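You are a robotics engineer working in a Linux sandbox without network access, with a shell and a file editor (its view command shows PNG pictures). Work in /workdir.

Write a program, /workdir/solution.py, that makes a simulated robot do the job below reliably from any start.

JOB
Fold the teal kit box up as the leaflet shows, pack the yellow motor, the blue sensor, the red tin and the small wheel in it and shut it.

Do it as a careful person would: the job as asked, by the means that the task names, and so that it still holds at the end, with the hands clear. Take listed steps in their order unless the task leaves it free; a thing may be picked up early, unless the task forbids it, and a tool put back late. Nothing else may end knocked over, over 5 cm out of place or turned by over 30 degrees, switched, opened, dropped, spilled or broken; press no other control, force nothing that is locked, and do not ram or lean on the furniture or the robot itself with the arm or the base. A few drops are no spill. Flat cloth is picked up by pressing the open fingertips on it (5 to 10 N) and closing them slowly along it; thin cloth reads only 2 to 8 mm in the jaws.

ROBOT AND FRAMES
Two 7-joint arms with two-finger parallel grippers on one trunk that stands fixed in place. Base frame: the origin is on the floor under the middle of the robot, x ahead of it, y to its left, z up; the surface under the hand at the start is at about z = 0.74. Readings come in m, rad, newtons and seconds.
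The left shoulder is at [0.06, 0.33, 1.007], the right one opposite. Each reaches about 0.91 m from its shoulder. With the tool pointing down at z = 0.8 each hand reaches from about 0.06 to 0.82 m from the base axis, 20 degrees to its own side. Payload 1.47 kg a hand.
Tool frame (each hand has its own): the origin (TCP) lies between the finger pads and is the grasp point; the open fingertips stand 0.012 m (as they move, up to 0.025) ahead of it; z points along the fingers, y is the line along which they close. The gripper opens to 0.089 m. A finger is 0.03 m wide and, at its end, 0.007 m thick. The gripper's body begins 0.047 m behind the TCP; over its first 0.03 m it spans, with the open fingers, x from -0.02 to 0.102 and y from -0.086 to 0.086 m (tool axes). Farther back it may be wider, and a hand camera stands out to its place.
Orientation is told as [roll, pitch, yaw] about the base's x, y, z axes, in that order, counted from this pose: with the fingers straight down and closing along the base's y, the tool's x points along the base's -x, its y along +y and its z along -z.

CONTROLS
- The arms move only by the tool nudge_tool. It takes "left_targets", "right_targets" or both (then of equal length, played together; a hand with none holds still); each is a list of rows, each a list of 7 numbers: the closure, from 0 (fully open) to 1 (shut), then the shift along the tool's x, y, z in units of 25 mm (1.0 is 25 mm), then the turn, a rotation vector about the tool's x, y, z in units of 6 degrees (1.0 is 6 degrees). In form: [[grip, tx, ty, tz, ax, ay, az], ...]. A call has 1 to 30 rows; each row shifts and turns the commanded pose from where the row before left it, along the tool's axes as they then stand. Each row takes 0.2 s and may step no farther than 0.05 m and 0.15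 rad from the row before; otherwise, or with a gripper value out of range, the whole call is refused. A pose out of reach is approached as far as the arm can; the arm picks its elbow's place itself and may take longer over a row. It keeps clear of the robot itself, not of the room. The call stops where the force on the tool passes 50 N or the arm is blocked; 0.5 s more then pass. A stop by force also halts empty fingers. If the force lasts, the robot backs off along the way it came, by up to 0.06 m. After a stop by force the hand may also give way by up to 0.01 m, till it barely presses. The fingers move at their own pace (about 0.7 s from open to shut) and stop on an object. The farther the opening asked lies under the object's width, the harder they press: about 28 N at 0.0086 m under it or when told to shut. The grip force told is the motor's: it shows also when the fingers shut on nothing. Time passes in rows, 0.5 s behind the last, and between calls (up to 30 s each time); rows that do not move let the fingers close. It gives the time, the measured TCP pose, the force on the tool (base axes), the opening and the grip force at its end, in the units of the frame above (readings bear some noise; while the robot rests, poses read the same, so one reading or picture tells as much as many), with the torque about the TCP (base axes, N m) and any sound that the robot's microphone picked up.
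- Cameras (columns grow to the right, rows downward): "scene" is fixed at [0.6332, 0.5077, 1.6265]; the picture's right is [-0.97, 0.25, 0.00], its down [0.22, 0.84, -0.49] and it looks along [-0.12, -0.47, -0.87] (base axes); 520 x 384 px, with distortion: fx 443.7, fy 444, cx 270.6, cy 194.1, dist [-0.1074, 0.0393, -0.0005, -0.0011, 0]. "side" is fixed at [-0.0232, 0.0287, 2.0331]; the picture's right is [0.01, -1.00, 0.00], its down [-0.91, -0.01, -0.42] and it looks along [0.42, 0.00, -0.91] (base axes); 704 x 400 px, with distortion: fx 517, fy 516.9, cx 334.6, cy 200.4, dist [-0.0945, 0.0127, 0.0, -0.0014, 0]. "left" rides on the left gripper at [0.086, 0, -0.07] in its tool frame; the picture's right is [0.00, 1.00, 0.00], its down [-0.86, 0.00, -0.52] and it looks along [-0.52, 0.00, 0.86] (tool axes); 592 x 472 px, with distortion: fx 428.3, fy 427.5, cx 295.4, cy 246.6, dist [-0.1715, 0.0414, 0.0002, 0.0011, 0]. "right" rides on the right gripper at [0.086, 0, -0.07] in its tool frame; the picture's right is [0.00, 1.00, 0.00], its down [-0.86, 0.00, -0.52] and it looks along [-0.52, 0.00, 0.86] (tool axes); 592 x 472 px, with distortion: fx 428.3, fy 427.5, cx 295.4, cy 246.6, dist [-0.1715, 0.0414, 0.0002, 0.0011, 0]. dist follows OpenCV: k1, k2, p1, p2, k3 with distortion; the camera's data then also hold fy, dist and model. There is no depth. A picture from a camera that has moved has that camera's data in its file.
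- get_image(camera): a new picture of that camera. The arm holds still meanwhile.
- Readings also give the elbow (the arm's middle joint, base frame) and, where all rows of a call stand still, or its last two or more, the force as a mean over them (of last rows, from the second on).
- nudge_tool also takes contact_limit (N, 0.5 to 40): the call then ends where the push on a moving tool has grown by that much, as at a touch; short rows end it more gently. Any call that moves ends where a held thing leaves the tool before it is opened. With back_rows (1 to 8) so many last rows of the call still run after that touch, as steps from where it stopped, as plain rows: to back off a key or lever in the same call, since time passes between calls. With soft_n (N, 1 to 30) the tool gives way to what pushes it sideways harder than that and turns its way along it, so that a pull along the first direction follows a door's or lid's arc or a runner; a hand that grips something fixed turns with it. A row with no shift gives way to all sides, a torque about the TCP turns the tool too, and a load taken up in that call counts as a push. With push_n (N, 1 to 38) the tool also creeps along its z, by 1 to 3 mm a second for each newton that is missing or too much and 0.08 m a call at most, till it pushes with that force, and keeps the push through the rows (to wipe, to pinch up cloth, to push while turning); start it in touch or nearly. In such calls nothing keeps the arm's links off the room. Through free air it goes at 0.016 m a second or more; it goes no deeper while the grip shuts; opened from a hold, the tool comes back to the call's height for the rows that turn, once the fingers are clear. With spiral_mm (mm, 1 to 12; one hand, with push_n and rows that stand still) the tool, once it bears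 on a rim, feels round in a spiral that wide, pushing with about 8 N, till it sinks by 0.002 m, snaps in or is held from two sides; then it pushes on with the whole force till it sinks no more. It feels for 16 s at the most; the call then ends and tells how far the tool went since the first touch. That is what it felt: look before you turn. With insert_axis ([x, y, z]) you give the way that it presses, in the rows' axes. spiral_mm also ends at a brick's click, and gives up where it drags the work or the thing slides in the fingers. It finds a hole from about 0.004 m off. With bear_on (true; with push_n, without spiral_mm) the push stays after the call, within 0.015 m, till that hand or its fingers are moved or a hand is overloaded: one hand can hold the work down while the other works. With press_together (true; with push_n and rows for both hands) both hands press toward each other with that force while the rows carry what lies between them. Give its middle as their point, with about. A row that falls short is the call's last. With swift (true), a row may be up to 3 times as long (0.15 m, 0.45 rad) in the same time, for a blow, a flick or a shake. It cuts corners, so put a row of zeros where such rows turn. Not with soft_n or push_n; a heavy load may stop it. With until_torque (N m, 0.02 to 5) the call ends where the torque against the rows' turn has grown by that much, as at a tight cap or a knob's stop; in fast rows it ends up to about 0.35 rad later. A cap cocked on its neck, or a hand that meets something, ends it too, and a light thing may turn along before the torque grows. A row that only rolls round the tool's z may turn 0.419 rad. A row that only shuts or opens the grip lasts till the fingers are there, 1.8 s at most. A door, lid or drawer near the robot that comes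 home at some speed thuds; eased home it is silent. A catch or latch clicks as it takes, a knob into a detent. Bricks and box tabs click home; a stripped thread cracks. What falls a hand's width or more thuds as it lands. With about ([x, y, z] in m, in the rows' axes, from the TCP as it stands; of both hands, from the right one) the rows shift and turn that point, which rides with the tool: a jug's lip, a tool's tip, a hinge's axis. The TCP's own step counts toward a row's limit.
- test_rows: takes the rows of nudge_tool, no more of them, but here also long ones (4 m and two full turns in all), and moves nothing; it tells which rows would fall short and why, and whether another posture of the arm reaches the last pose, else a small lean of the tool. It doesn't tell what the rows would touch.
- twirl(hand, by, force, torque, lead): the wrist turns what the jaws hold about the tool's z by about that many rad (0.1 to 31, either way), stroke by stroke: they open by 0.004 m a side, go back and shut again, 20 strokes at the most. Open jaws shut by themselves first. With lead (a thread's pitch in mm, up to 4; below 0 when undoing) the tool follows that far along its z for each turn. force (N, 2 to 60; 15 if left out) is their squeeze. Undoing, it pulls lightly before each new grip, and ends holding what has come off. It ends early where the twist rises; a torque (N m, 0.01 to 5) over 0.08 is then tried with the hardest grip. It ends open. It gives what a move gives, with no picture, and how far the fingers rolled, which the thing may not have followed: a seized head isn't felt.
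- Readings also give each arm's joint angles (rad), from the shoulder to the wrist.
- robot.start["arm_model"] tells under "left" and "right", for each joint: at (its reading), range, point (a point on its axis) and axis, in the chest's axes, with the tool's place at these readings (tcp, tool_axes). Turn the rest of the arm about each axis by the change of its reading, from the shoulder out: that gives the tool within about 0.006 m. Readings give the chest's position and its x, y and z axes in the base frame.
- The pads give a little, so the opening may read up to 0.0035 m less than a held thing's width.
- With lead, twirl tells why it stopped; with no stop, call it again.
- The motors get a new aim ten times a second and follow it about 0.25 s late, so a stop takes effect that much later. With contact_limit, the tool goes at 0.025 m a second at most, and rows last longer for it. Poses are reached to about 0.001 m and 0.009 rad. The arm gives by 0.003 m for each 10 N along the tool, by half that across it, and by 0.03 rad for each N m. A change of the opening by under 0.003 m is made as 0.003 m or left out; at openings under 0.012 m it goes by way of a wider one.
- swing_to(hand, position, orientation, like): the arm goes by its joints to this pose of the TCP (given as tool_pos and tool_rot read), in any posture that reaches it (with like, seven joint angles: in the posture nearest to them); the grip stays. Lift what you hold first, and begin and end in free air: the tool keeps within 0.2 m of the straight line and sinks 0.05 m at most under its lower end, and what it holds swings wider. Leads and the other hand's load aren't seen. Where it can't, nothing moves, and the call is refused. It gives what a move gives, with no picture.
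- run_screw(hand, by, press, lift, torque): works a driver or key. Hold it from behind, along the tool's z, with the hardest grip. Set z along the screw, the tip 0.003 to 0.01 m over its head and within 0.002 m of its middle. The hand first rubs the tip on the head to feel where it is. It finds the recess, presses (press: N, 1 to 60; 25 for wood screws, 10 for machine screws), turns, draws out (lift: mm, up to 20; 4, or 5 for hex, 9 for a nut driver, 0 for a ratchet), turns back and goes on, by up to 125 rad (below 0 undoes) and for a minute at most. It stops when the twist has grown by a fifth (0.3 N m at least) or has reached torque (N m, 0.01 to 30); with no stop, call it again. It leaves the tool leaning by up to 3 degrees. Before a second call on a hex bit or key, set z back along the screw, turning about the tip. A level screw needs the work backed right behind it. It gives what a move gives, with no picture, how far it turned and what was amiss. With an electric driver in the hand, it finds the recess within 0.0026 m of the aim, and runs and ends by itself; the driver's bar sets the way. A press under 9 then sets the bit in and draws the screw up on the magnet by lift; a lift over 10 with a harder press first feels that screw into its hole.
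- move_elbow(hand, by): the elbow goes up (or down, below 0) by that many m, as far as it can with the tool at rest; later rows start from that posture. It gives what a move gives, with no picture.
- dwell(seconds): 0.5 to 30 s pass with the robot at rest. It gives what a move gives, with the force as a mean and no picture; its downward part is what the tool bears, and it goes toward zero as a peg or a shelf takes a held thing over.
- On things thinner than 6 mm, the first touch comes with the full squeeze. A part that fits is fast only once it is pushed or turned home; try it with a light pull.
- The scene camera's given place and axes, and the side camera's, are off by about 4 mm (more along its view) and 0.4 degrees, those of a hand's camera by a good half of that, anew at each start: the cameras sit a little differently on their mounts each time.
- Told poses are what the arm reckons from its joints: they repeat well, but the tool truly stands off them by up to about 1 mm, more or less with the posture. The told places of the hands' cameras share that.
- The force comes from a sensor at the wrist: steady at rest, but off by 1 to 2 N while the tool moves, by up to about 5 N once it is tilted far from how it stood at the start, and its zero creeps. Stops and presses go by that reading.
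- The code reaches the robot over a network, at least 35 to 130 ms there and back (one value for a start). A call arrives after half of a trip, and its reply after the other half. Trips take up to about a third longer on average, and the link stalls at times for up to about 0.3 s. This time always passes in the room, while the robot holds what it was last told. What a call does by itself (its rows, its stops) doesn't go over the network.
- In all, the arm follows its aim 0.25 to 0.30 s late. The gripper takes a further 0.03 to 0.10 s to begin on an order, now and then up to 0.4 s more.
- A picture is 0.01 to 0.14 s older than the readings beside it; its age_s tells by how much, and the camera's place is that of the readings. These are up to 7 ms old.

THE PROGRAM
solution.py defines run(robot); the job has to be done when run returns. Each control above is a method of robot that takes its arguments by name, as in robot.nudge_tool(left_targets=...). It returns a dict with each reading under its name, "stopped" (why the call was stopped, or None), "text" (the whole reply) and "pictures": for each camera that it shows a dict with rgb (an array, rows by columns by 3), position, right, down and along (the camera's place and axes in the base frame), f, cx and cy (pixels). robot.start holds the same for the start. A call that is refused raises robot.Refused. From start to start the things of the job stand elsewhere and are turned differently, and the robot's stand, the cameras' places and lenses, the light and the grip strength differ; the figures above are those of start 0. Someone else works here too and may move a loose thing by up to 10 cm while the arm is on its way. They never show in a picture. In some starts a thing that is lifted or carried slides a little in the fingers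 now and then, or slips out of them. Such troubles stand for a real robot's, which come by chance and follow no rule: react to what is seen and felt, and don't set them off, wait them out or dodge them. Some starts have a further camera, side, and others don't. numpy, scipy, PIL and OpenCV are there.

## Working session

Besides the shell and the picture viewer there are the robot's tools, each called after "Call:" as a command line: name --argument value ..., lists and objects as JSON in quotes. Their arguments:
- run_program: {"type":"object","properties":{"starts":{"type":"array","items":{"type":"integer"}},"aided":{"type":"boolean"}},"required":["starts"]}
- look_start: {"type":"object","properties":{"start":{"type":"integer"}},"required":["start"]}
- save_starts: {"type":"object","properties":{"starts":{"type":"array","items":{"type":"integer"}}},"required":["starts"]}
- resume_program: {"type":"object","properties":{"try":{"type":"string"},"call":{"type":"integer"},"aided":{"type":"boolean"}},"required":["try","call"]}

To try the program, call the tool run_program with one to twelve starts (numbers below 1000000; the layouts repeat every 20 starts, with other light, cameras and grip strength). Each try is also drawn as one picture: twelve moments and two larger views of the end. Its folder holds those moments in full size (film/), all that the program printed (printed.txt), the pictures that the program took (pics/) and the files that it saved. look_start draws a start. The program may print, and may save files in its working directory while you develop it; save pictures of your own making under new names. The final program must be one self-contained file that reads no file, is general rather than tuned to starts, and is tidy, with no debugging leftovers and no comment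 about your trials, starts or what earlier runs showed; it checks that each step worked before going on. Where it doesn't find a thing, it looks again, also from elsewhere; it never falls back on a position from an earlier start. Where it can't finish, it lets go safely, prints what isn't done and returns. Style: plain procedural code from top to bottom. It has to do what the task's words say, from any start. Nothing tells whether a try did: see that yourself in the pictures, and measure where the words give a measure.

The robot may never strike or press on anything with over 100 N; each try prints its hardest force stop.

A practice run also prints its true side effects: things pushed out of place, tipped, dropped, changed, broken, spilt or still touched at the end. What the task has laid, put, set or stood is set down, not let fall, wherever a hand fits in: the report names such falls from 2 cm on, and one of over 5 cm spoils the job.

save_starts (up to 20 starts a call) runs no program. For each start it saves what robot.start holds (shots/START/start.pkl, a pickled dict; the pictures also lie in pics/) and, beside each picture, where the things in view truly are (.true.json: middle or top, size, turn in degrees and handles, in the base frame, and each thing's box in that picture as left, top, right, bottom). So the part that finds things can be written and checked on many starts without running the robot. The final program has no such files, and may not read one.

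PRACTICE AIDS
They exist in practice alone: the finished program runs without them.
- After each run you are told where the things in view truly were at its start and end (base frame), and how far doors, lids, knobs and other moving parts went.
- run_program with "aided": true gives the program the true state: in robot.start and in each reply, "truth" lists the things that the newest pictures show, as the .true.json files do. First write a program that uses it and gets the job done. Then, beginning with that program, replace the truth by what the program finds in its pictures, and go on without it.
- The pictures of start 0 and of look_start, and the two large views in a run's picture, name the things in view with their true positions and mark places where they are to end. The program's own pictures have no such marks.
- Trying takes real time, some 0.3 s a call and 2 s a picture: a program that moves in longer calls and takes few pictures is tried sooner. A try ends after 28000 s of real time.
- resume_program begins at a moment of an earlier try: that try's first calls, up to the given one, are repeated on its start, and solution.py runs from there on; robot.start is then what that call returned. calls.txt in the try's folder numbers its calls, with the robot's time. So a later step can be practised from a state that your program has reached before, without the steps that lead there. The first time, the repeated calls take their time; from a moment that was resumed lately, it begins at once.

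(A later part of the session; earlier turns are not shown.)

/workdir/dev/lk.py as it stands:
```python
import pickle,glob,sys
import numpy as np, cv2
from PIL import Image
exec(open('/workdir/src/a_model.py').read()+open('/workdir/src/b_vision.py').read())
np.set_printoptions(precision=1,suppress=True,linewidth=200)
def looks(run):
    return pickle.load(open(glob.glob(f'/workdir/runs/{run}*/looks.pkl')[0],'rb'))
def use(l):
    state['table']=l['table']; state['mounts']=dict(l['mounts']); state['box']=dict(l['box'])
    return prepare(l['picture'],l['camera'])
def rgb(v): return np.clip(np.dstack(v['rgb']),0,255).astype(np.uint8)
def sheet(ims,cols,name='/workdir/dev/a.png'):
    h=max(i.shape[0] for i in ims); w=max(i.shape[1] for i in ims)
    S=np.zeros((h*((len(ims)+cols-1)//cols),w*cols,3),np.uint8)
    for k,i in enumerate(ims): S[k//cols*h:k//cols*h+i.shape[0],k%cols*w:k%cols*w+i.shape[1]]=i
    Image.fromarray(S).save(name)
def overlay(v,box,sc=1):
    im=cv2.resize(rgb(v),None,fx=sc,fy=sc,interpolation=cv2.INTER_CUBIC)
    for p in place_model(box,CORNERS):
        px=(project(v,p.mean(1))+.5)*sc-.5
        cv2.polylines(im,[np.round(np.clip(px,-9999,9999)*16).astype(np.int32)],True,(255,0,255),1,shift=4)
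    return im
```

Call:
run_program --starts '[0,6,9,10]' --aided true

```text
start 0: the program ran to its end; ended at 959 s after 412 calls; force stops 0; side effects: none; picture: runs/047_start0/film.png
truly, at the start (base frame, m): teal kit box middle [0.513, -0.012, 0.741], turned 161.0 degrees; yellow motor middle [0.362, 0.253, 0.749], turned -110.0 degrees; teal kit box inside top [0.512, -0.014, 0.743], turned 161.0 degrees; blue sensor middle [0.461, 0.3, 0.749], turned -99.0 degrees; red tin middle [0.535, 0.246, 0.749], turned -95.0 degrees; small wheel middle [0.648, 0.285, 0.749], turned -108.0 degrees; teal kit box back wall middle [0.477, -0.114, 0.741], turned to -0.0 degrees (shut 90.0, open 0.0); teal kit box right back ear middle [0.363, -0.073, 0.741], turned to 0.0 degrees (shut 90.0, open 0.0); teal kit box lid middle [0.443, -0.211, 0.741], turned to 0.0 degrees (shut 90.0, open 0.0); teal kit box right side middle [0.399, 0.028, 0.741], turned to 0.0 degrees (shut 90.0, open 0.0); teal kit box right lid wing middle [0.338, -0.178, 0.741], turned to 0.0 degrees (shut 90.0, open 0.0); teal kit box left back ear middle [0.591, -0.153, 0.741], turned to 0.0 degrees (shut 90.0, open 0.0); teal kit box left side middle [0.627, -0.052, 0.741], turned to 0.0 degrees (shut 90.0, open 0.0); teal kit box left lid wing middle [0.545, -0.251, 0.741], turned to 0.0 degrees (shut 90.0, open 0.0); teal kit box front wall middle [0.549, 0.09, 0.741], turned to -0.0 degrees (shut 90.0, open 0.0); teal kit box lid flap middle [0.41, -0.304, 0.741], turned to 0.0 degrees (shut 90.0, open 0.0)
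truly, at the end (base frame, m): teal kit box middle [0.468, 0.002, 0.741], turned -178.0 degrees; yellow motor middle [0.432, -0.028, 0.752], turned -88.0 degrees; teal kit box inside top [0.468, 0.001, 0.743], turned -178.0 degrees; blue sensor middle [0.461, 0.3, 0.749], turned -99.0 degrees; red tin middle [0.535, 0.246, 0.749], turned -95.0 degrees; small wheel middle [0.648, 0.285, 0.749], turned -108.0 degrees; teal kit box lid flap middle [0.472, -0.109, 0.948], turned to 53.8 degrees (shut 90.0, open 0.0); teal kit box lid middle [0.472, -0.12, 0.858], turned to 37.1 degrees (shut 90.0, open 0.0); teal kit box right lid wing middle [0.38, -0.103, 0.863], turned to 82.7 degrees (shut 90.0, open 0.0); teal kit box left lid wing middle [0.561, -0.097, 0.863], turned to 90.2 degrees (shut 90.0, open 0.0); teal kit box wall top middle [0.466, 0.081, 0.795], turned to 86.9 degrees (shut 90.0, open 0.0); teal kit box back wall middle [0.472, -0.097, 0.762], turned to 48.7 degrees (shut 90.0, open 0.0); teal kit box right back ear middle [0.407, -0.078, 0.768], turned to 89.7 degrees (shut 90.0, open 0.0); teal kit box right front ear middle [0.401, 0.078, 0.768], turned to 89.6 degrees (shut 90.0, open 0.0); teal kit box front wall middle [0.465, 0.084, 0.768], turned to 89.5 degrees (shut 90.0, open 0.0); teal kit box inner wall middle [0.466, 0.077, 0.769], turned to 92.3 degrees (shut 90.0, open 0.0)
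truly, parts that move: teal kit box back wall turns from 90 (shut) to 0 (open) degrees: -0 at the start, -0.2 to 90.5 on the way, 48.7 at the end; teal kit box right back ear turns from 90 (shut) to 0 (open) degrees: 0 at the start, -60.2 to 157.2 on the way, 89.7 at the end; teal kit box lid turns from 90 (shut) to 0 (open) degrees: 0 at the start, -0.4 to 65.9 on the way, 37.1 at the end; teal kit box right side turns from 90 (shut) to 0 (open) degrees: 0 at the start, 0 to 155.2 on the way, 90.8 at the end; teal kit box right lid wing turns from 90 (shut) to 0 (open) degrees: 0 at the start, 0 to 146.7 on the way, 82.7 at the end; teal kit box left back ear turns from 90 (shut) to 0 (open) degrees: 0 at the start, -50.2 to 159.6 on the way, 91.4 at the end; teal kit box left side turns from 90 (shut) to 0 (open) degrees: 0 at the start, 0 to 152.3 on the way, 91.1 at the end; teal kit box left lid wing turns from 90 (shut) to 0 (open) degrees: 0 at the start, 0 to 151 on the way, 90.2 at the end
354 motor the yellow motor does not lie in the box
371 motor the yellow motor was not found
388 motor the yellow motor was not found
405 motor the yellow motor was not found
Not done: pack the yellow motor; pack the blue sensor; pack the red tin; pack the small wheel; shut the lid

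start 6: the program ran to its end; ended at 1024 s after 430 calls; force stops 0; side effects: none; picture: runs/047_start6/film.png
truly, at the start (base frame, m): teal kit box middle [0.443, -0.044, 0.741], turned 164.0 degrees; yellow motor middle [0.391, 0.244, 0.749], turned -93.0 degrees; teal kit box inside top [0.443, -0.046, 0.743], turned 164.0 degrees; blue sensor middle [0.461, 0.234, 0.749], turned -94.0 degrees; red tin middle [0.529, 0.211, 0.749], turned -87.0 degrees; small wheel middle [0.628, 0.263, 0.749], turned -106.0 degrees; teal kit box right side middle [0.327, -0.011, 0.741], turned to -0.0 degrees (shut 90.0, open 0.0); teal kit box inner wall middle [0.489, 0.117, 0.741], turned to -0.0 degrees (shut 90.0, open 0.0); teal kit box back wall middle [0.413, -0.148, 0.741], turned to -0.0 degrees (shut 90.0, open 0.0); teal kit box right back ear middle [0.298, -0.115, 0.741], turned to 0.0 degrees (shut 90.0, open 0.0); teal kit box front wall middle [0.473, 0.06, 0.741], turned to -0.0 degrees (shut 90.0, open 0.0); teal kit box wall top middle [0.481, 0.089, 0.741], turned to -0.0 degrees (shut 90.0, open 0.0); teal kit box right front ear middle [0.356, 0.092, 0.741], turned to -0.0 degrees (shut 90.0, open 0.0); teal kit box left side middle [0.559, -0.077, 0.741], turned to -0.0 degrees (shut 90.0, open 0.0); teal kit box left back ear middle [0.53, -0.181, 0.741], turned to 0.0 degrees (shut 90.0, open 0.0); teal kit box lid middle [0.385, -0.248, 0.741], turned to -0.0 degrees (shut 90.0, open 0.0)
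truly, at the end (base frame, m): teal kit box middle [0.468, 0.001, 0.741], turned -178.0 degrees; yellow motor middle [0.432, -0.033, 0.752], turned -88.0 degrees; teal kit box inside top [0.468, -0.001, 0.743], turned -178.0 degrees; blue sensor middle [0.461, 0.234, 0.749], turned -94.0 degrees; red tin middle [0.529, 0.211, 0.749], turned -87.0 degrees; small wheel middle [0.628, 0.263, 0.749], turned -106.0 degrees; teal kit box lid flap middle [0.471, -0.111, 0.948], turned to 55.0 degrees (shut 90.0, open 0.0); teal kit box lid middle [0.472, -0.122, 0.858], turned to 36.9 degrees (shut 90.0, open 0.0); teal kit box right lid wing middle [0.383, -0.104, 0.863], turned to 93.4 degrees (shut 90.0, open 0.0); teal kit box left lid wing middle [0.56, -0.099, 0.863], turned to 90.3 degrees (shut 90.0, open 0.0); teal kit box wall top middle [0.466, 0.079, 0.795], turned to 87.3 degrees (shut 90.0, open 0.0); teal kit box back wall middle [0.471, -0.099, 0.761], turned to 48.6 degrees (shut 90.0, open 0.0); teal kit box right back ear middle [0.406, -0.079, 0.767], turned to 90.0 degrees (shut 90.0, open 0.0); teal kit box right front ear middle [0.402, 0.077, 0.767], turned to 89.6 degrees (shut 90.0, open 0.0); teal kit box front wall middle [0.466, 0.083, 0.768], turned to 89.5 degrees (shut 90.0, open 0.0); teal kit box inner wall middle [0.466, 0.075, 0.769], turned to 91.9 degrees (shut 90.0, open 0.0)
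truly, parts that move: teal kit box right side turns from 90 (shut) to 0 (open) degrees: -0 at the start, -0 to 156.6 on the way, 91.2 at the end; teal kit box inner wall turns from 90 (shut) to 0 (open) degrees: -0 at the start, -0 to 136 on the way, 91.9 at the end; teal kit box back wall turns from 90 (shut) to 0 (open) degrees: -0 at the start, -0.5 to 78.2 on the way, 48.6 at the end; teal kit box right back ear turns from 90 (shut) to 0 (open) degrees: 0 at the start, -64.6 to 157.7 on the way, 90 at the end; teal kit box front wall turns from 90 (shut) to 0 (open) degrees: -0 at the start, -0.1 to 90.6 on the way, 89.5 at the end; teal kit box wall top turns from 90 (shut) to 0 (open) degrees: -0 at the start, -0 to 91.2 on the way, 87.3 at the end; teal kit box right front ear turns from 90 (shut) to 0 (open) degrees: -0 at the start, -64.7 to 159.2 on the way, 89.6 at the end; teal kit box left side turns from 90 (shut) to 0 (open) degrees: -0 at the start, -0 to 153.4 on the way, 90.8 at the end
363 motor the yellow motor is not in the hand
389 motor the yellow motor does not lie in the box
406 motor the yellow motor was not found
423 motor the yellow motor was not found
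Not done: pack the yellow motor; pack the blue sensor; pack the red tin; pack the small wheel; shut the lid

start 9: the program ran to its end; ended at 608 s after 272 calls; force stops 4, the hardest at 56 N; side effects: none; picture: runs/047_start9/film.png
truly, at the start (base frame, m): teal kit box middle [0.366, -0.103, 0.741], turned -169.0 degrees; yellow motor middle [0.293, 0.255, 0.749], turned -68.0 degrees; teal kit box inside top [0.367, -0.105, 0.743], turned -169.0 degrees; blue sensor middle [0.353, 0.171, 0.749], turned -102.0 degrees; red tin middle [0.418, 0.232, 0.749], turned -112.0 degrees; small wheel middle [0.525, 0.25, 0.749], turned -112.0 degrees; teal kit box left side middle [0.485, -0.079, 0.741], turned to 0.0 degrees (shut 90.0, open 0.0); teal kit box left front ear middle [0.463, 0.026, 0.741], turned to -0.0 degrees (shut 90.0, open 0.0); teal kit box left back ear middle [0.506, -0.185, 0.741], turned to 0.0 degrees (shut 90.0, open 0.0); teal kit box front wall middle [0.345, 0.003, 0.741], turned to -0.0 degrees (shut 90.0, open 0.0); teal kit box wall top middle [0.339, 0.032, 0.741], turned to -0.0 degrees (shut 90.0, open 0.0); box leaflet middle [0.708, -0.08, 0.873], turned -91.0 degrees; teal kit box back wall middle [0.388, -0.209, 0.741], turned to -0.0 degrees (shut 90.0, open 0.0); teal kit box inner wall middle [0.333, 0.061, 0.741], turned to -0.0 degrees (shut 90.0, open 0.0); teal kit box right side middle [0.248, -0.127, 0.741], turned to 0.0 degrees (shut 90.0, open 0.0); teal kit box right front ear middle [0.227, -0.022, 0.741], turned to -0.0 degrees (shut 90.0, open 0.0)
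truly, at the end (base frame, m): teal kit box middle [0.37, -0.124, 0.741], turned -180.0 degrees; yellow motor middle [0.293, 0.255, 0.749], turned -68.0 degrees; teal kit box inside top [0.37, -0.126, 0.743], turned -180.0 degrees; blue sensor middle [0.353, 0.171, 0.749], turned -102.0 degrees; red tin middle [0.418, 0.232, 0.749], turned -112.0 degrees; small wheel middle [0.525, 0.25, 0.749], turned -112.0 degrees; teal kit box lid middle [0.372, -0.335, 0.742], turned to -0.0 degrees (shut 90.0, open 0.0); teal kit box left back ear middle [0.479, -0.228, 0.768], turned to -27.1 degrees (shut 90.0, open 0.0); teal kit box left lid wing middle [0.482, -0.338, 0.742], turned to 0.1 degrees (shut 90.0, open 0.0); teal kit box lid flap middle [0.372, -0.434, 0.741], turned to 0.0 degrees (shut 90.0, open 0.0); teal kit box back wall middle [0.371, -0.232, 0.742], turned to 0.0 degrees (shut 90.0, open 0.0); teal kit box right back ear middle [0.262, -0.228, 0.768], turned to -30.6 degrees (shut 90.0, open 0.0); teal kit box right lid wing middle [0.262, -0.339, 0.742], turned to 0.0 degrees (shut 90.0, open 0.0); teal kit box left side middle [0.465, -0.123, 0.768], turned to 89.4 degrees (shut 90.0, open 0.0); teal kit box right side middle [0.276, -0.125, 0.768], turned to 89.3 degrees (shut 90.0, open 0.0); teal kit box left front ear middle [0.435, -0.045, 0.768], turned to 89.2 degrees (shut 90.0, open 0.0)
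truly, parts that move: teal kit box left side turns from 90 (shut) to 0 (open) degrees: 0 at the start, 0 to 152.6 on the way, 89.4 at the end; teal kit box left front ear turns from 90 (shut) to 0 (open) degrees: -0 at the start, -51.4 to 157.4 on the way, 89.2 at the end; teal kit box left back ear turns from 90 (shut) to 0 (open) degrees: 0 at the start, -51.3 to 0.1 on the way, -27.1 at the end; teal kit box front wall turns from 90 (shut) to 0 (open) degrees: -0 at the start, -0 to 1 on the way, 0.3 at the end; teal kit box wall top turns from 90 (shut) to 0 (open) degrees: -0 at the start, -0 to 0.4 on the way, 0.4 at the end; teal kit box back wall turns from 90 (shut) to 0 (open) degrees: -0 at the start, -0.2 to 0.1 on the way, 0 at the end; teal kit box inner wall turns from 90 (shut) to 0 (open) degrees: -0 at the start, -0 to 0.2 on the way, 0.2 at the end; teal kit box right side turns from 90 (shut) to 0 (open) degrees: 0 at the start, 0 to 154.1 on the way, 89.3 at the end
161 raise_front_wall the front stands at only -0 degrees
192 raise_front_wall the front stands at only -0 degrees
233 raise_front_wall the front stands at only -2 degrees
264 raise_front_wall the front stands at only -1 degrees
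Not done: raise the front wall; lock the inner wall; fold the back ears in; fold the lid's wings and flap; raise the back wall; pack the yellow motor; pack the blue sensor; pack the red tin; pack the small wheel; shut the lid

start 10: the program ran to its end; ended at 940 s after 396 calls; force stops 0; side effects: none; picture: runs/047_start10/film.png
truly, at the start (base frame, m): teal kit box middle [0.447, 0.022, 0.741], turned -142.0 degrees; yellow motor middle [0.362, 0.302, 0.749], turned -63.0 degrees; teal kit box inside top [0.448, 0.021, 0.743], turned -142.0 degrees; blue sensor middle [0.463, 0.308, 0.749], turned -120.0 degrees; red tin middle [0.536, 0.257, 0.749], turned -98.0 degrees; small wheel middle [0.629, 0.296, 0.749], turned -106.0 degrees; teal kit box back wall middle [0.513, -0.064, 0.741], turned to -0.0 degrees (shut 90.0, open 0.0); teal kit box right side middle [0.351, -0.051, 0.741], turned to -0.0 degrees (shut 90.0, open 0.0); teal kit box right back ear middle [0.417, -0.136, 0.741], turned to 0.0 degrees (shut 90.0, open 0.0); teal kit box left side middle [0.543, 0.096, 0.741], turned to 0.0 degrees (shut 90.0, open 0.0); teal kit box left back ear middle [0.608, 0.01, 0.741], turned to 0.0 degrees (shut 90.0, open 0.0); teal kit box front wall middle [0.381, 0.108, 0.741], turned to -0.0 degrees (shut 90.0, open 0.0); teal kit box lid middle [0.576, -0.145, 0.741], turned to 0.0 degrees (shut 90.0, open 0.0); teal kit box wall top middle [0.363, 0.132, 0.741], turned to -0.0 degrees (shut 90.0, open 0.0); teal kit box right front ear middle [0.286, 0.034, 0.741], turned to -0.0 degrees (shut 90.0, open 0.0); teal kit box right lid wing middle [0.49, -0.215, 0.741], turned to 0.0 degrees (shut 90.0, open 0.0)
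truly, at the end (base frame, m): teal kit box middle [0.467, -0.001, 0.741], turned -179.0 degrees; yellow motor middle [0.431, -0.03, 0.752], turned -90.0 degrees; teal kit box inside top [0.467, -0.002, 0.743], turned -179.0 degrees; blue sensor middle [0.463, 0.308, 0.749], turned -120.0 degrees; red tin middle [0.536, 0.257, 0.749], turned -98.0 degrees; small wheel middle [0.629, 0.296, 0.749], turned -106.0 degrees; teal kit box lid flap middle [0.469, -0.114, 0.948], turned to 54.1 degrees (shut 90.0, open 0.0); teal kit box lid middle [0.469, -0.124, 0.858], turned to 36.5 degrees (shut 90.0, open 0.0); teal kit box right lid wing middle [0.378, -0.106, 0.863], turned to 87.2 degrees (shut 90.0, open 0.0); teal kit box left lid wing middle [0.558, -0.103, 0.863], turned to 90.2 degrees (shut 90.0, open 0.0); teal kit box wall top middle [0.465, 0.078, 0.795], turned to 87.1 degrees (shut 90.0, open 0.0); teal kit box back wall middle [0.468, -0.1, 0.761], turned to 48.4 degrees (shut 90.0, open 0.0); teal kit box right back ear middle [0.403, -0.079, 0.768], turned to 91.7 degrees (shut 90.0, open 0.0); teal kit box right front ear middle [0.401, 0.077, 0.768], turned to 89.6 degrees (shut 90.0, open 0.0); teal kit box front wall middle [0.465, 0.081, 0.768], turned to 89.5 degrees (shut 90.0, open 0.0); teal kit box inner wall middle [0.465, 0.074, 0.769], turned to 92.1 degrees (shut 90.0, open 0.0)
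truly, parts that move: teal kit box back wall turns from 90 (shut) to 0 (open) degrees: -0 at the start, -0.4 to 76.7 on the way, 48.4 at the end; teal kit box right side turns from 90 (shut) to 0 (open) degrees: -0 at the start, -0 to 148.8 on the way, 89.9 at the end; teal kit box right back ear turns from 90 (shut) to 0 (open) degrees: 0 at the start, -36.9 to 159.2 on the way, 91.7 at the end; teal kit box left side turns from 90 (shut) to 0 (open) degrees: 0 at the start, 0 to 151.9 on the way, 90.7 at the end; teal kit box left back ear turns from 90 (shut) to 0 (open) degrees: 0 at the start, -48.9 to 161.4 on the way, 91.7 at the end; teal kit box front wall turns from 90 (shut) to 0 (open) degrees: -0 at the start, -0.1 to 90.6 on the way, 89.5 at the end; teal kit box lid turns from 90 (shut) to 0 (open) degrees: 0 at the start, -0.4 to 65.1 on the way, 36.5 at the end; teal kit box wall top turns from 90 (shut) to 0 (open) degrees: -0 at the start, -0 to 91 on the way, 87.1 at the end
338 motor the yellow motor does not lie in the box
355 motor the yellow motor was not found
372 motor the yellow motor was not found
389 motor the yellow motor was not found
Not done: pack the yellow motor; pack the blue sensor; pack the red tin; pack the small wheel; shut the lid
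```

```bash
cd /workdir; cat > dev/t1.py <<'EOF'
exec(open('/workdir/dev/lk.py').read())
ims=[]
for run,n in (('047_start0',354),('047_start6',389)):
    l=[l for l in looks(run) if l['n']==n][0]; v=use(l); ims.append(rgb(v)); ims.append(np.dstack([v['yellow']*255,v['teal']*120,v['black']*255]).astype(np.uint8))
sheet(ims,4)
EOF
python3 dev/t1.py; sed -n '/== raise_front_wall/,/SETBACK/p' runs/047_start9/log.txt | cut -c1-200; echo; sed -n '/== raise_front_wall/,/LOCATE/p' runs/047_start0/log.txt | cut -c1-200
```

```text
== raise_front_wall
145 lift_edge>travel>move l[ -0.2 157.8 109.9] F[ 0.3 -0.1 -0.2] o89 d(0,1,0.3)
146 lift_edge>travel>move l[ -0.3 157.6   9.6] F[ 0.  -0.2 -0.2] o89 d(0,1,0.3)
147 raise_front_wall>lift_edge>move l[ -0.4 158.3   1.9] F[ 0.  -0.2  0.4] o89 d(0,1,0.3)
148 raise_front_wall>lift_edge>move l[ -0.6 144.8   2.3] F[0.3 1.1 0.2] o89 d(-0,-4,0.1)
149 raise_front_wall>lift_edge>move l[ -0.7 145.    2.1] F[ 0.2  0.1 -0.3] o89 d(-0,-4,0.1)
150 raise_front_wall>lift_edge>move l[ -0.5 141.3   1.9] F[0.3 1.4 0. ] o89 d(-1,-7,0.5)
151 raise_front_wall>lift_edge>move l[ -0.3 137.7   2. ] F[ 0.4  0.9 -0.3] o89 d(-1,-11,0.3)
152 raise_front_wall>lift_edge>move l[ -0.2 137.4   6.5] F[ 0.6 -0.1 -0.2] o89 d(-1,-11,0.5)
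153 raise_front_wall>lift_edge>move l[  0.2 133.4   6.8] F[ 0.1 -0.1 -0.5] o89 d(-1,-11,0.5)
154 raise_front_wall>lift_edge>move l[ -0.3 132.4  11.4] F[ 0.1 -0.2 -0.3] o89 d(-1,-11,0.5)
155 raise_front_wall>lift_edge>move l[  0.3 128.7  19.4] F[ 0.2  0.  -0.4] o89 d(-1,-11,0.5)
156 raise_front_wall>lift_edge>move l[ -0.1 113.5  59. ] F[ 0.6 -0.7 -0.1] o89 d(-1,-11,0.5)
157 raise_front_wall>move l[ -1.1  16.3 107. ] F[ 0.4 -0.3 -0.2] o89 d(-1,-11,0.5)
158 raise_front_wall>move l[  0.2 108.5  84.6] F[ 0.5 -0.3  0. ] o89 d(-1,-11,0.3)
159 look>rise>move l[ -1.  108.5 129.9] F[ 0.2 -0.4 -0.6] o89 d(-1,-11,0.3)
160 locate>look>move l[ 60.2 169.4 230.2] F[ 0.2  0.  -0.3] o89 d(-1,-11,0.3)
161 locate>look>snap d(-1,-11,0.3)
  LOCATE 161 107/0.005 err(-1.0,-0.7,-0.2) front -0/1 rim -15/0 inner 19/-0
  SETBACK the front stands at only -0 degrees

== raise_front_wall
154 lift_edge>travel>move l[ -0.7 157.7 110.5] F[ 0.2 -0.2  0.1] o89 d(-0,1,-0.3)
155 lift_edge>travel>move l[ -0.6 157.   10.1] F[0.1 0.  0.1] o89 d(-0,1,-0.3)
156 raise_front_wall>lift_edge>move l[ -0.5 157.9   2.5] F[ 0.2 -0.3  0.1] o89 d(-0,1,-0.3)
157 raise_front_wall>lift_edge>move l[  0.1 149.1   1.6] F[-0.2  7.6  3.2] o89 d(-0,1,-0.3)
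158 raise_front_wall>lift_edge>move l[  0.1 149.1   1.6] F[-0.1  7.5  3.3] o89 d(-0,1,-0.3)
159 raise_front_wall>lift_edge>move l[  0.1 149.    1.5] F[0.3 8.9 2.5] o89 d(-0,1,-0.3)
160 raise_front_wall>lift_edge>move l[  0.1 148.9   1.5] F[0.1 8.8 2.5] o89 d(-0,1,-0.3)
161 raise_front_wall>lift_edge>move l[ -0.1 148.6   6.1] F[1.6 9.3 0. ] o89 d(-0,1,-0.3)
162 raise_front_wall>lift_edge>move l[  0.1 148.4   5.2] F[ 0.3 11.3  0.2] o89 d(-0,0,-0.3)
163 raise_front_wall>lift_edge>move l[ -0.  148.1   5.1] F[ 0.3 12.7  0.3] o89 d(-0,0,-0.3)
164 raise_front_wall>lift_edge>move l[ -0.1 147.   11.2] F[ 0.2 12.6  0.8] o89 d(-0,0,-0.3) rim=4 inner=4
165 raise_front_wall>lift_edge>move l[  0.1 146.6  10. ] F[-1.3 15.8  1.1] o89 d(-0,-1,-0.3)
166 raise_front_wall>lift_edge>move l[  0.5 143.3  19.8] F[-2.1 16.1  3.1] o89 d(-0,-1,-0.3) rim=10 inner=10
167 raise_front_wall>lift_edge>move l[  0.1 114.3  58.8] F[0.8 3.3 0.5] o89 d(1,-2,-0.3) front=6 rim=8 inner=53
168 raise_front_wall>move l[ -0.5  16.3 107.5] F[-0.2  1.7  1.3] o89 d(1,-2,-0.3) front=78 inner=51
169 raise_front_wall>move l[ -0.6 107.5  84.5] F[ 0.8  0.2 -0.3] o89 d(1,-2,-0.3) front=36 rim=1 inner=28
170 look>rise>move l[ -0.  106.9 130.8] F[ 0.8  0.3 -0.4] o89 d(1,-2,-0.3)
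171 locate>look>move l[ 60.6 170.6 229.3] F[-0.1 -0.3 -0.1] o89 d(1,-2,-0.3)
172 locate>look>snap d(1,-2,-0.3)
  LOCATE 172 112/0.009 err(-0.2,-1.1,0.5) front 34/36 rim 1/1 inner 31/28
```

View /workdir/dev/a.png

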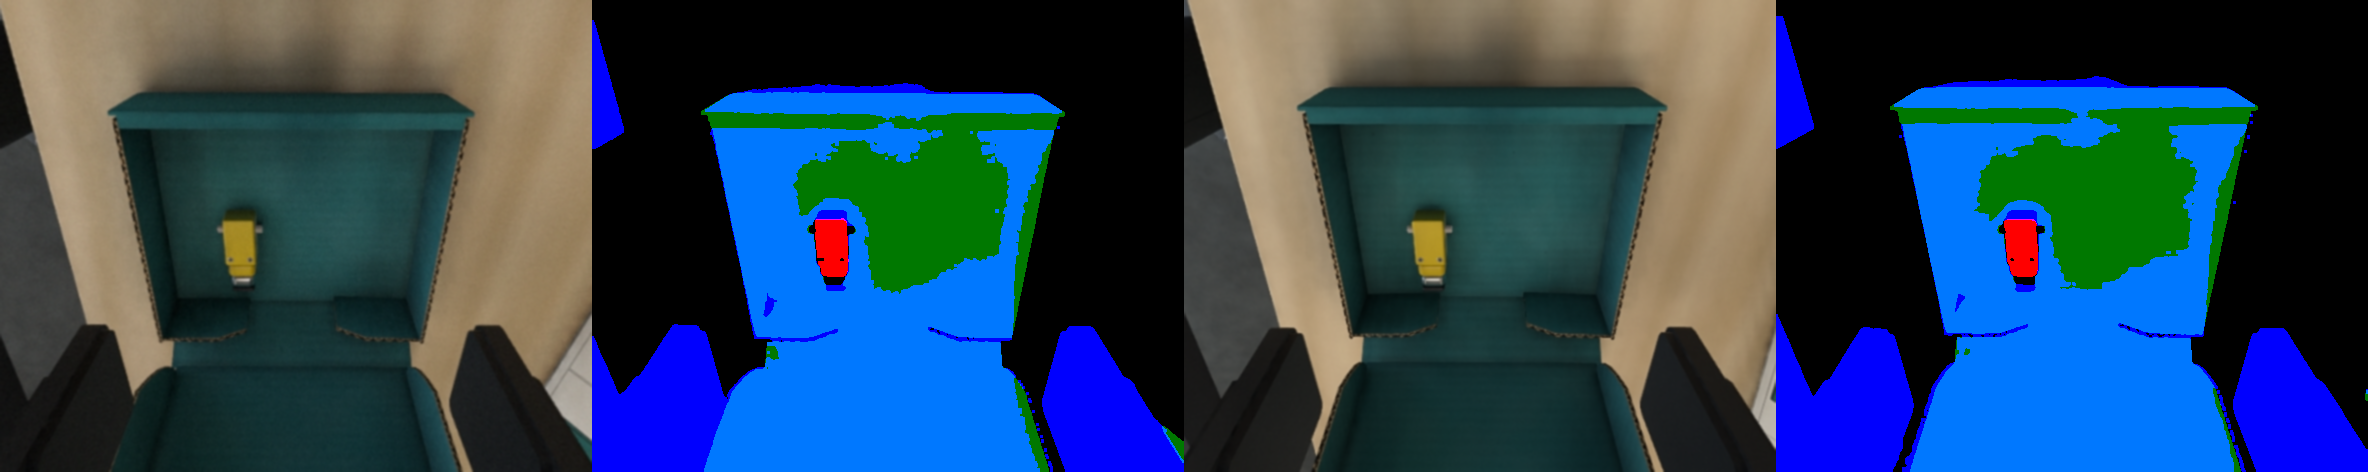

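```bash
cd /workdir && grep -n -A3 -E "hold_down>press" runs/047_start9/log.txt | cut -c1-260 | head -60; grep -h -A1 -E "press>push" runs/047_start{0,6,10}/log.txt | grep -E "press>push|\|" | cut -c1-120
```

```text
28:25 hold_down>press>push l[28.5 12.9  8.3] F[-1.8 -0.2 39.7] o0 d(0,1,0.4)
29-26 locate>look>move r[ -40.6 -150.9  220.2] F[ 0.2 -0.2  0. ] o89 d(0,1,0.4)
30-27 locate>look>snap d(0,1,0.4)
31-  LOCATE 27 137/0.000 err(-0.0,-1.8,-0.4) 
--
87:80 hold_down>press>push l[-28.6  13.5   8.5] F[-0.2 -3.8 38.6] o0 d(1,1,0.2)
88-81 locate>look>move r[  39.8 -150.3  219.9] F[0.1 0.2 0. ] o89 d(1,1,0.2)
89-82 locate>look>snap d(1,1,0.2)
90-  LOCATE 82 154/0.000 err(-0.9,-1.1,-0.2) 
--
128:118 hold_down>press>push r[  1.2 -47.6   8.4] F[-1.1 -1.5  4.6] o0
129-   | stopped in row 4 (right hand): the force on the tool passed its limit at 56 N (the readings are from after the stop); the commanded pose is now the measured one d(2,1,0.2)
130-119 locate>look>move l[  0.2 150.1 219.1] F[-0.1 -0.1 -0.9] o89 d(2,2,0.2)
131-120 locate>look>snap d(2,2,0.2)
--
190:173 hold_down>press>push r[  0.4 -47.1   8.6] F[-1.5 -0.8  5. ] o0
191-   | stopped in row 4 (right hand): the force on the tool passed its limit at 52 N (the readings are from after the stop); the commanded pose is now the measured one d(0,0,0.4)
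192-174 locate>look>move l[ -0.  149.4 221.5] F[ 0.1  0.1 -0.2] o89 d(0,0,0.4)
193-175 locate>look>snap d(0,0,0.4)
--
237:214 hold_down>press>push r[  1.7 -47.8   8.5] F[-2.4 -0.8  5.6] o0
238-   | stopped in row 4 (right hand): the force on the tool passed its limit at 50 N (the readings are from after the stop); the commanded pose is now the measured one d(-0,0,0.3)
239-215 locate>look>move l[ -1.1 150.1 220.1] F[0.3 0.2 0. ] o89 d(-0,1,0.3)
240-216 locate>look>snap d(-0,1,0.3)
--
273:245 hold_down>press>push r[ -0.1 -46.3   8.5] F[-1.3 -0.5  4.9] o0
274-   | stopped in row 4 (right hand): the force on the tool passed its limit at 53 N (the readings are from after the stop); the commanded pose is now the measured one d(-0,0,0.2)
275-246 locate>look>move l[ -0.1 150.  219.6] F[ 0.1  0.3 -0.4] o89 d(-0,0,0.2)
276-247 locate>look>snap d(-0,0,0.2)
25 hold_down>press>push r[ 26.9 -15.4   8.4] F[-1.9  2.4 38.6] o0 d(1,1,-0.3)
86 hold_down>press>push l[-28.3  14.5   8.2] F[-1.8 -2.  39. ] o0 d(1,1,-0.4)
127 hold_down>press>push r[ -0.8 -46.4   8.1] F[-2.4  2.6 40.2] o0 d(0,1,-0.7)
184 click_tabs>press>push r[-61.9  76.3  58.4] F[ 3.3  8.4 34. ] o0 d(6,1,-0.2) rim=60
223 hold_down>press>push l[  -0.6 -159.6    2.8] F[ 1.8 -2.6 33. ] o0 d(0,1,-0.2)
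306 hold_rim>press>push l[ 1.6 87.5 52.5] F[-2.5  3.7 33.2] o0 d(0,2,-0.6)
25 hold_down>press>push l[-27.5  14.6   8.2] F[-2.3 -2.9 41. ] o0 d(0,1,0.2)
76 hold_down>press>push r[ 29.8 -12.6   8.7] F[-2.5  4.3 40.6] o0 d(1,2,0.1)
125 hold_down>press>push r[ -1.7 -44.9   8.3] F[-2.3  3.5 39.8] o0 d(-2,3,0.0)
182 click_tabs>press>push r[-61.9  77.6  58.5] F[ 3.9  8.8 31.8] o0 d(3,-0,-0.8) rim=60 inner=119
222 hold_down>press>push l[   0.4 -160.1    2.8] F[ 2.1 -4.6 31.7] o0 d(-0,1,0.1)
323 hold_rim>press>push l[ 1.4 88.  51.7] F[-0.3  4.  31.3] o0 d(-1,0,-0.3)
25 hold_down>press>push r[-26.1 -14.9   8. ] F[-1.4  4.2 41.1] o0 d(-1,1,0.3)
73 hold_down>press>push r[ 31.6 -13.8   8.2] F[-3.2  2.4 39.9] o0 d(-1,1,0.0)
110 hold_down>press>push r[ -0.3 -45.8   8.2] F[-2.7  4.5 41.2] o0 d(-3,2,0.2)
167 click_tabs>press>push r[-62.1  76.5  58.4] F[ 2.9  7.7 33.2] o0 d(4,-1,-0.1) rim=60 inner=119
206 hold_down>press>push l[   1.2 -159.9    3.1] F[ 1.2 -2.5 32.3] o0 d(1,1,0.2) inner=92
290 hold_rim>press>push l[ 1.8 88.3 52.2] F[-3.   5.7 33.2] o0 d(-1,1,0.0)
```

```bash
cd /workdir && sed -n '/== motor/,/LOCATE/p' runs/047_start6/log.txt | cut -c1-220; grep -E "nw=|nw " runs/047_start0/log.txt | cut -c1-160
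```

```text
== motor
356 seek_part>look>move l[ 29.4 280.9 279.8] F[-0.2 -0.8  0.9] o89 d(-0,-0,0.7)
357 seek_part>look>snap d(-0,-0,0.7)
358 seek_part>look>move l[-72.  234.1 130.6] F[-0.1 -0.5  0.8] o89 d(-0,-1,0.2)
359 seek_part>look>snap d(-0,-1,0.2)
360 pack>travel>move l[-71.1 243.9  72.1] F[-0.2 -0.7  0.7] o44 d(-0,-1,0.2)
361 pack>travel>move l[-70.7 244.2   4. ] F[-0.3 -0.8  0.7] o44 d(-0,-1,0.2) motor[-46.3 296.3   8.8] y-87 t0
362 pack>move l[-70.4 244.3   4. ] F[-0.2 -0.4  0.6] o32 d(-0,-1,0.2)
363 pack>set_grip>move l[-70.4 244.3   4.3] F[-0.2 -0.7  0.6] o0 d(-0,-1,0.2)
  SETBACK the yellow motor is not in the hand
364 let_go>release>move l[-70.9 244.2  13.9] F[-0.2 -0.3  0.6] o15 d(-0,-1,0.2)
365 park>rise>move l[-70.5 243.9 130. ] F[-0.3 -0.6  0.2] o15 d(-0,-1,0.2)
366 release>park>move l[-59.8 340.9 264.6] F[ 0.1 -0.8  0.3] o15 d(-0,-0,0.7)
367 let_go>release>move r[ -75.7 -339.3  287.5] F[ 0.1  0.6 -0.4] o89 d(-0,-0,0.7)
368 release>park>move r[ -75.5 -339.6  277.6] F[0.1 0.2 0. ] o89 d(-0,-0,0.7)
369 locate>look>move l[  0.5 130.  260.5] F[-0.2 -0.7  0.5] o89 d(0,-1,0.7)
370 locate>look>snap d(0,-1,0.7)
  LOCATE 370 138/0.002 err(0.0,-0.8,-0.3) 
259 fold_panel>lift_edge>move r[ -90.  -237.9    3.8] F[-9.9  2.  -0.5] o89 d(1,1,-0.2) nw=3
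262 fold_panel>lift_edge>move r[ -88.2 -238.5    7.6] F[-11.7   0.4  -1.1] o89 d(1,1,0.1) nw=8
264 fold_panel>lift_edge>move r[ -86.1 -239.     5.6] F[-14.   -0.6   0.1] o89 d(-0,1,0.8) nw=6
265 fold_panel>lift_edge>move r[ -84.1 -239.4   10.9] F[-14.4  -2.6  -0.8] o89 d(-0,2,1.0) nw=13
267 fold_panel>lift_edge>move r[ -64.3 -239.2   34.7] F[-14.3  -6.   13.1] o89 d(-0,2,1.4) nw=55
268 fold_lid_edges>fold_panel>move r[ -41.5 -237.    21.3] F[-0.6 -0.5  4.3] o32 d(-0,3,1.6) nw=143
270 fold_lid_edges>fold_panel>move r[ -40.7 -237.    19.7] F[-0.8  0.4  3.7] o32 d(-0,3,1.6) nw=146
275 fold_lid_edges>fold_panel>move r[ -65.8 -237.5   30.8] F[ 0.2 -0.4  0.1] o89 d(-0,3,1.6) nw=88
  LOCATE 278 137/0.000 err(-0.9,-1.2,0.3) nw 88/88
337 park>rise>move l[ -1.6  88.3 129.4] F[ 0.6 -0.1 -0.5] o0 d(-1,-1,-0.2) nw=83
ALL fs=91 ns=91 ffe=90 nfe=90 fbe=91 nbe=90 front=90 rim=87 inner=92 back=49 lid=37 flap=54 fw=90 nw=83
```

```bash
cd /workdir && grep -A16 "^325 " runs/047_start0/log.txt | cut -c1-170; for s in 6 10; do echo; grep -E "nw=|nw " runs/047_start$s/log.txt | cut -c1-150 | tail -6; done
```

```text
325 raise_back_wall>travel>move r[ 116.8 -319.9   18.6] F[ 0.1 -0.   0. ] o89 d(1,0,-0.2)
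326 raise_back_wall>move r[ 116.6 -161.1   11.2] F[ 0.8 -0.4 -0.5] o89 d(1,0,-0.2) back=5 lid=55
327 raise_back_wall>move r[117.2 -96.8  61.2] F[-0.2 -2.8  1.4] o89 d(1,0,-0.2) back=75
328 raise_back_wall>move r[116.6 -81.3  61.5] F[-1.8 -5.7  5.8] o89 d(1,0,-0.2) back=90
329 raise_back_wall>wait l[ 1.5 87.1 51.9] F[ 0.2  3.3 30.9] o0 r[116.5 -80.2  61.2] F[-1.3 -3.9  4.9] o90 d(2,0,0.2)
330 raise_back_wall>move r[ 116.8 -188.4   63. ] F[ 0.4  0.5 -0.3] o89 d(2,-0,0.4) lid=37
331 raise_back_wall>move r[ 116.9 -201.3   68.7] F[ 0.2  0.1 -0.4] o89 d(2,-0,0.4)
332 raise_back_wall>rise>move r[ 116.5 -201.1  260. ] F[ 0.1  0.1 -0.5] o89 d(2,-0,0.4)
333 locate>look>move r[ 110.3 -170.3  320. ] F[ 0.1 -0.3 -0.2] o89 d(2,-0,0.4)
334 locate>look>snap d(2,-0,0.4)
  LOCATE 334 164/0.001 err(-0.3,0.2,0.2) back 48/90 lid 39/37
335 raise_back_wall>park>move r[ -81.1 -340.1  277.2] F[-0.2 -0.2 -0.2] o89 d(0,-1,-0.4) back=49
336 park>rise>push l[-0.8 88.6 52.3] F[ 1.4 -0.2  2. ] o0 d(-0,-1,-0.2)
337 park>rise>move l[ -1.6  88.3 129.4] F[ 0.6 -0.1 -0.5] o0 d(-1,-1,-0.2) nw=83
338 raise_back_wall>park>move l[-56.1 339.5 264.9] F[-0.1 -0.6 -0.1] o0 d(-1,-0,-0.0)
== motor
339 seek_part>look>move l[ 30.6 279.4 280.2] F[-0.2 -0.7 -0.2] o89 d(-1,-0,-0.0)

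  LOCATE 277 144/0.000 err(-0.1,-0.6,-0.1) nw 87/86
280 fold_lid_edges>fold_panel>move r[ -41.1 -237.9   18.1] F[-1.6 -1.   2.8] o32 d(0,1,0.1) nw=153
284 fold_lid_edges>fold_panel>move r[ -40.9 -237.7   16.7] F[-0.5  0.7  3.6] o32 d(-0,1,0.2) nw=156
287 fold_lid_edges>fold_panel>move r[ -65.9 -237.8   29.8] F[ 0.1 -0.1  0. ] o89 d(-1,1,0.1) nw=94
  LOCATE 290 146/0.000 err(0.5,-0.6,-0.1) nw 94/94
ALL fs=91 ns=91 ffe=90 nfe=90 fbe=92 nbe=90 front=90 rim=87 inner=92 back=49 lid=37 flap=55 fw=90 nw=93

250 fold_panel>lift_edge>move r[ -63.8 -239.1   34.4] F[-14.2  -5.2  12.5] o89 d(-1,1,2.0) nw=54
251 fold_lid_edges>fold_panel>move r[ -41.2 -237.    21.4] F[-1.7  0.8  4. ] o33 d(-1,1,2.0) nw=141
253 fold_lid_edges>fold_panel>move r[ -40.5 -237.4   19.5] F[-1.3 -0.5  3.3] o33 d(-1,1,2.0) nw=145
258 fold_lid_edges>fold_panel>move r[ -65.5 -237.7   30.2] F[ 0.1 -0.4  0.1] o89 d(-1,1,1.8) nw=87
  LOCATE 261 143/0.000 err(0.4,-0.2,-0.0) nw 87/87
ALL fs=91 ns=90 ffe=90 nfe=90 fbe=92 nbe=92 front=90 rim=87 inner=92 back=48 lid=36 flap=54 fw=90 nw=87
```

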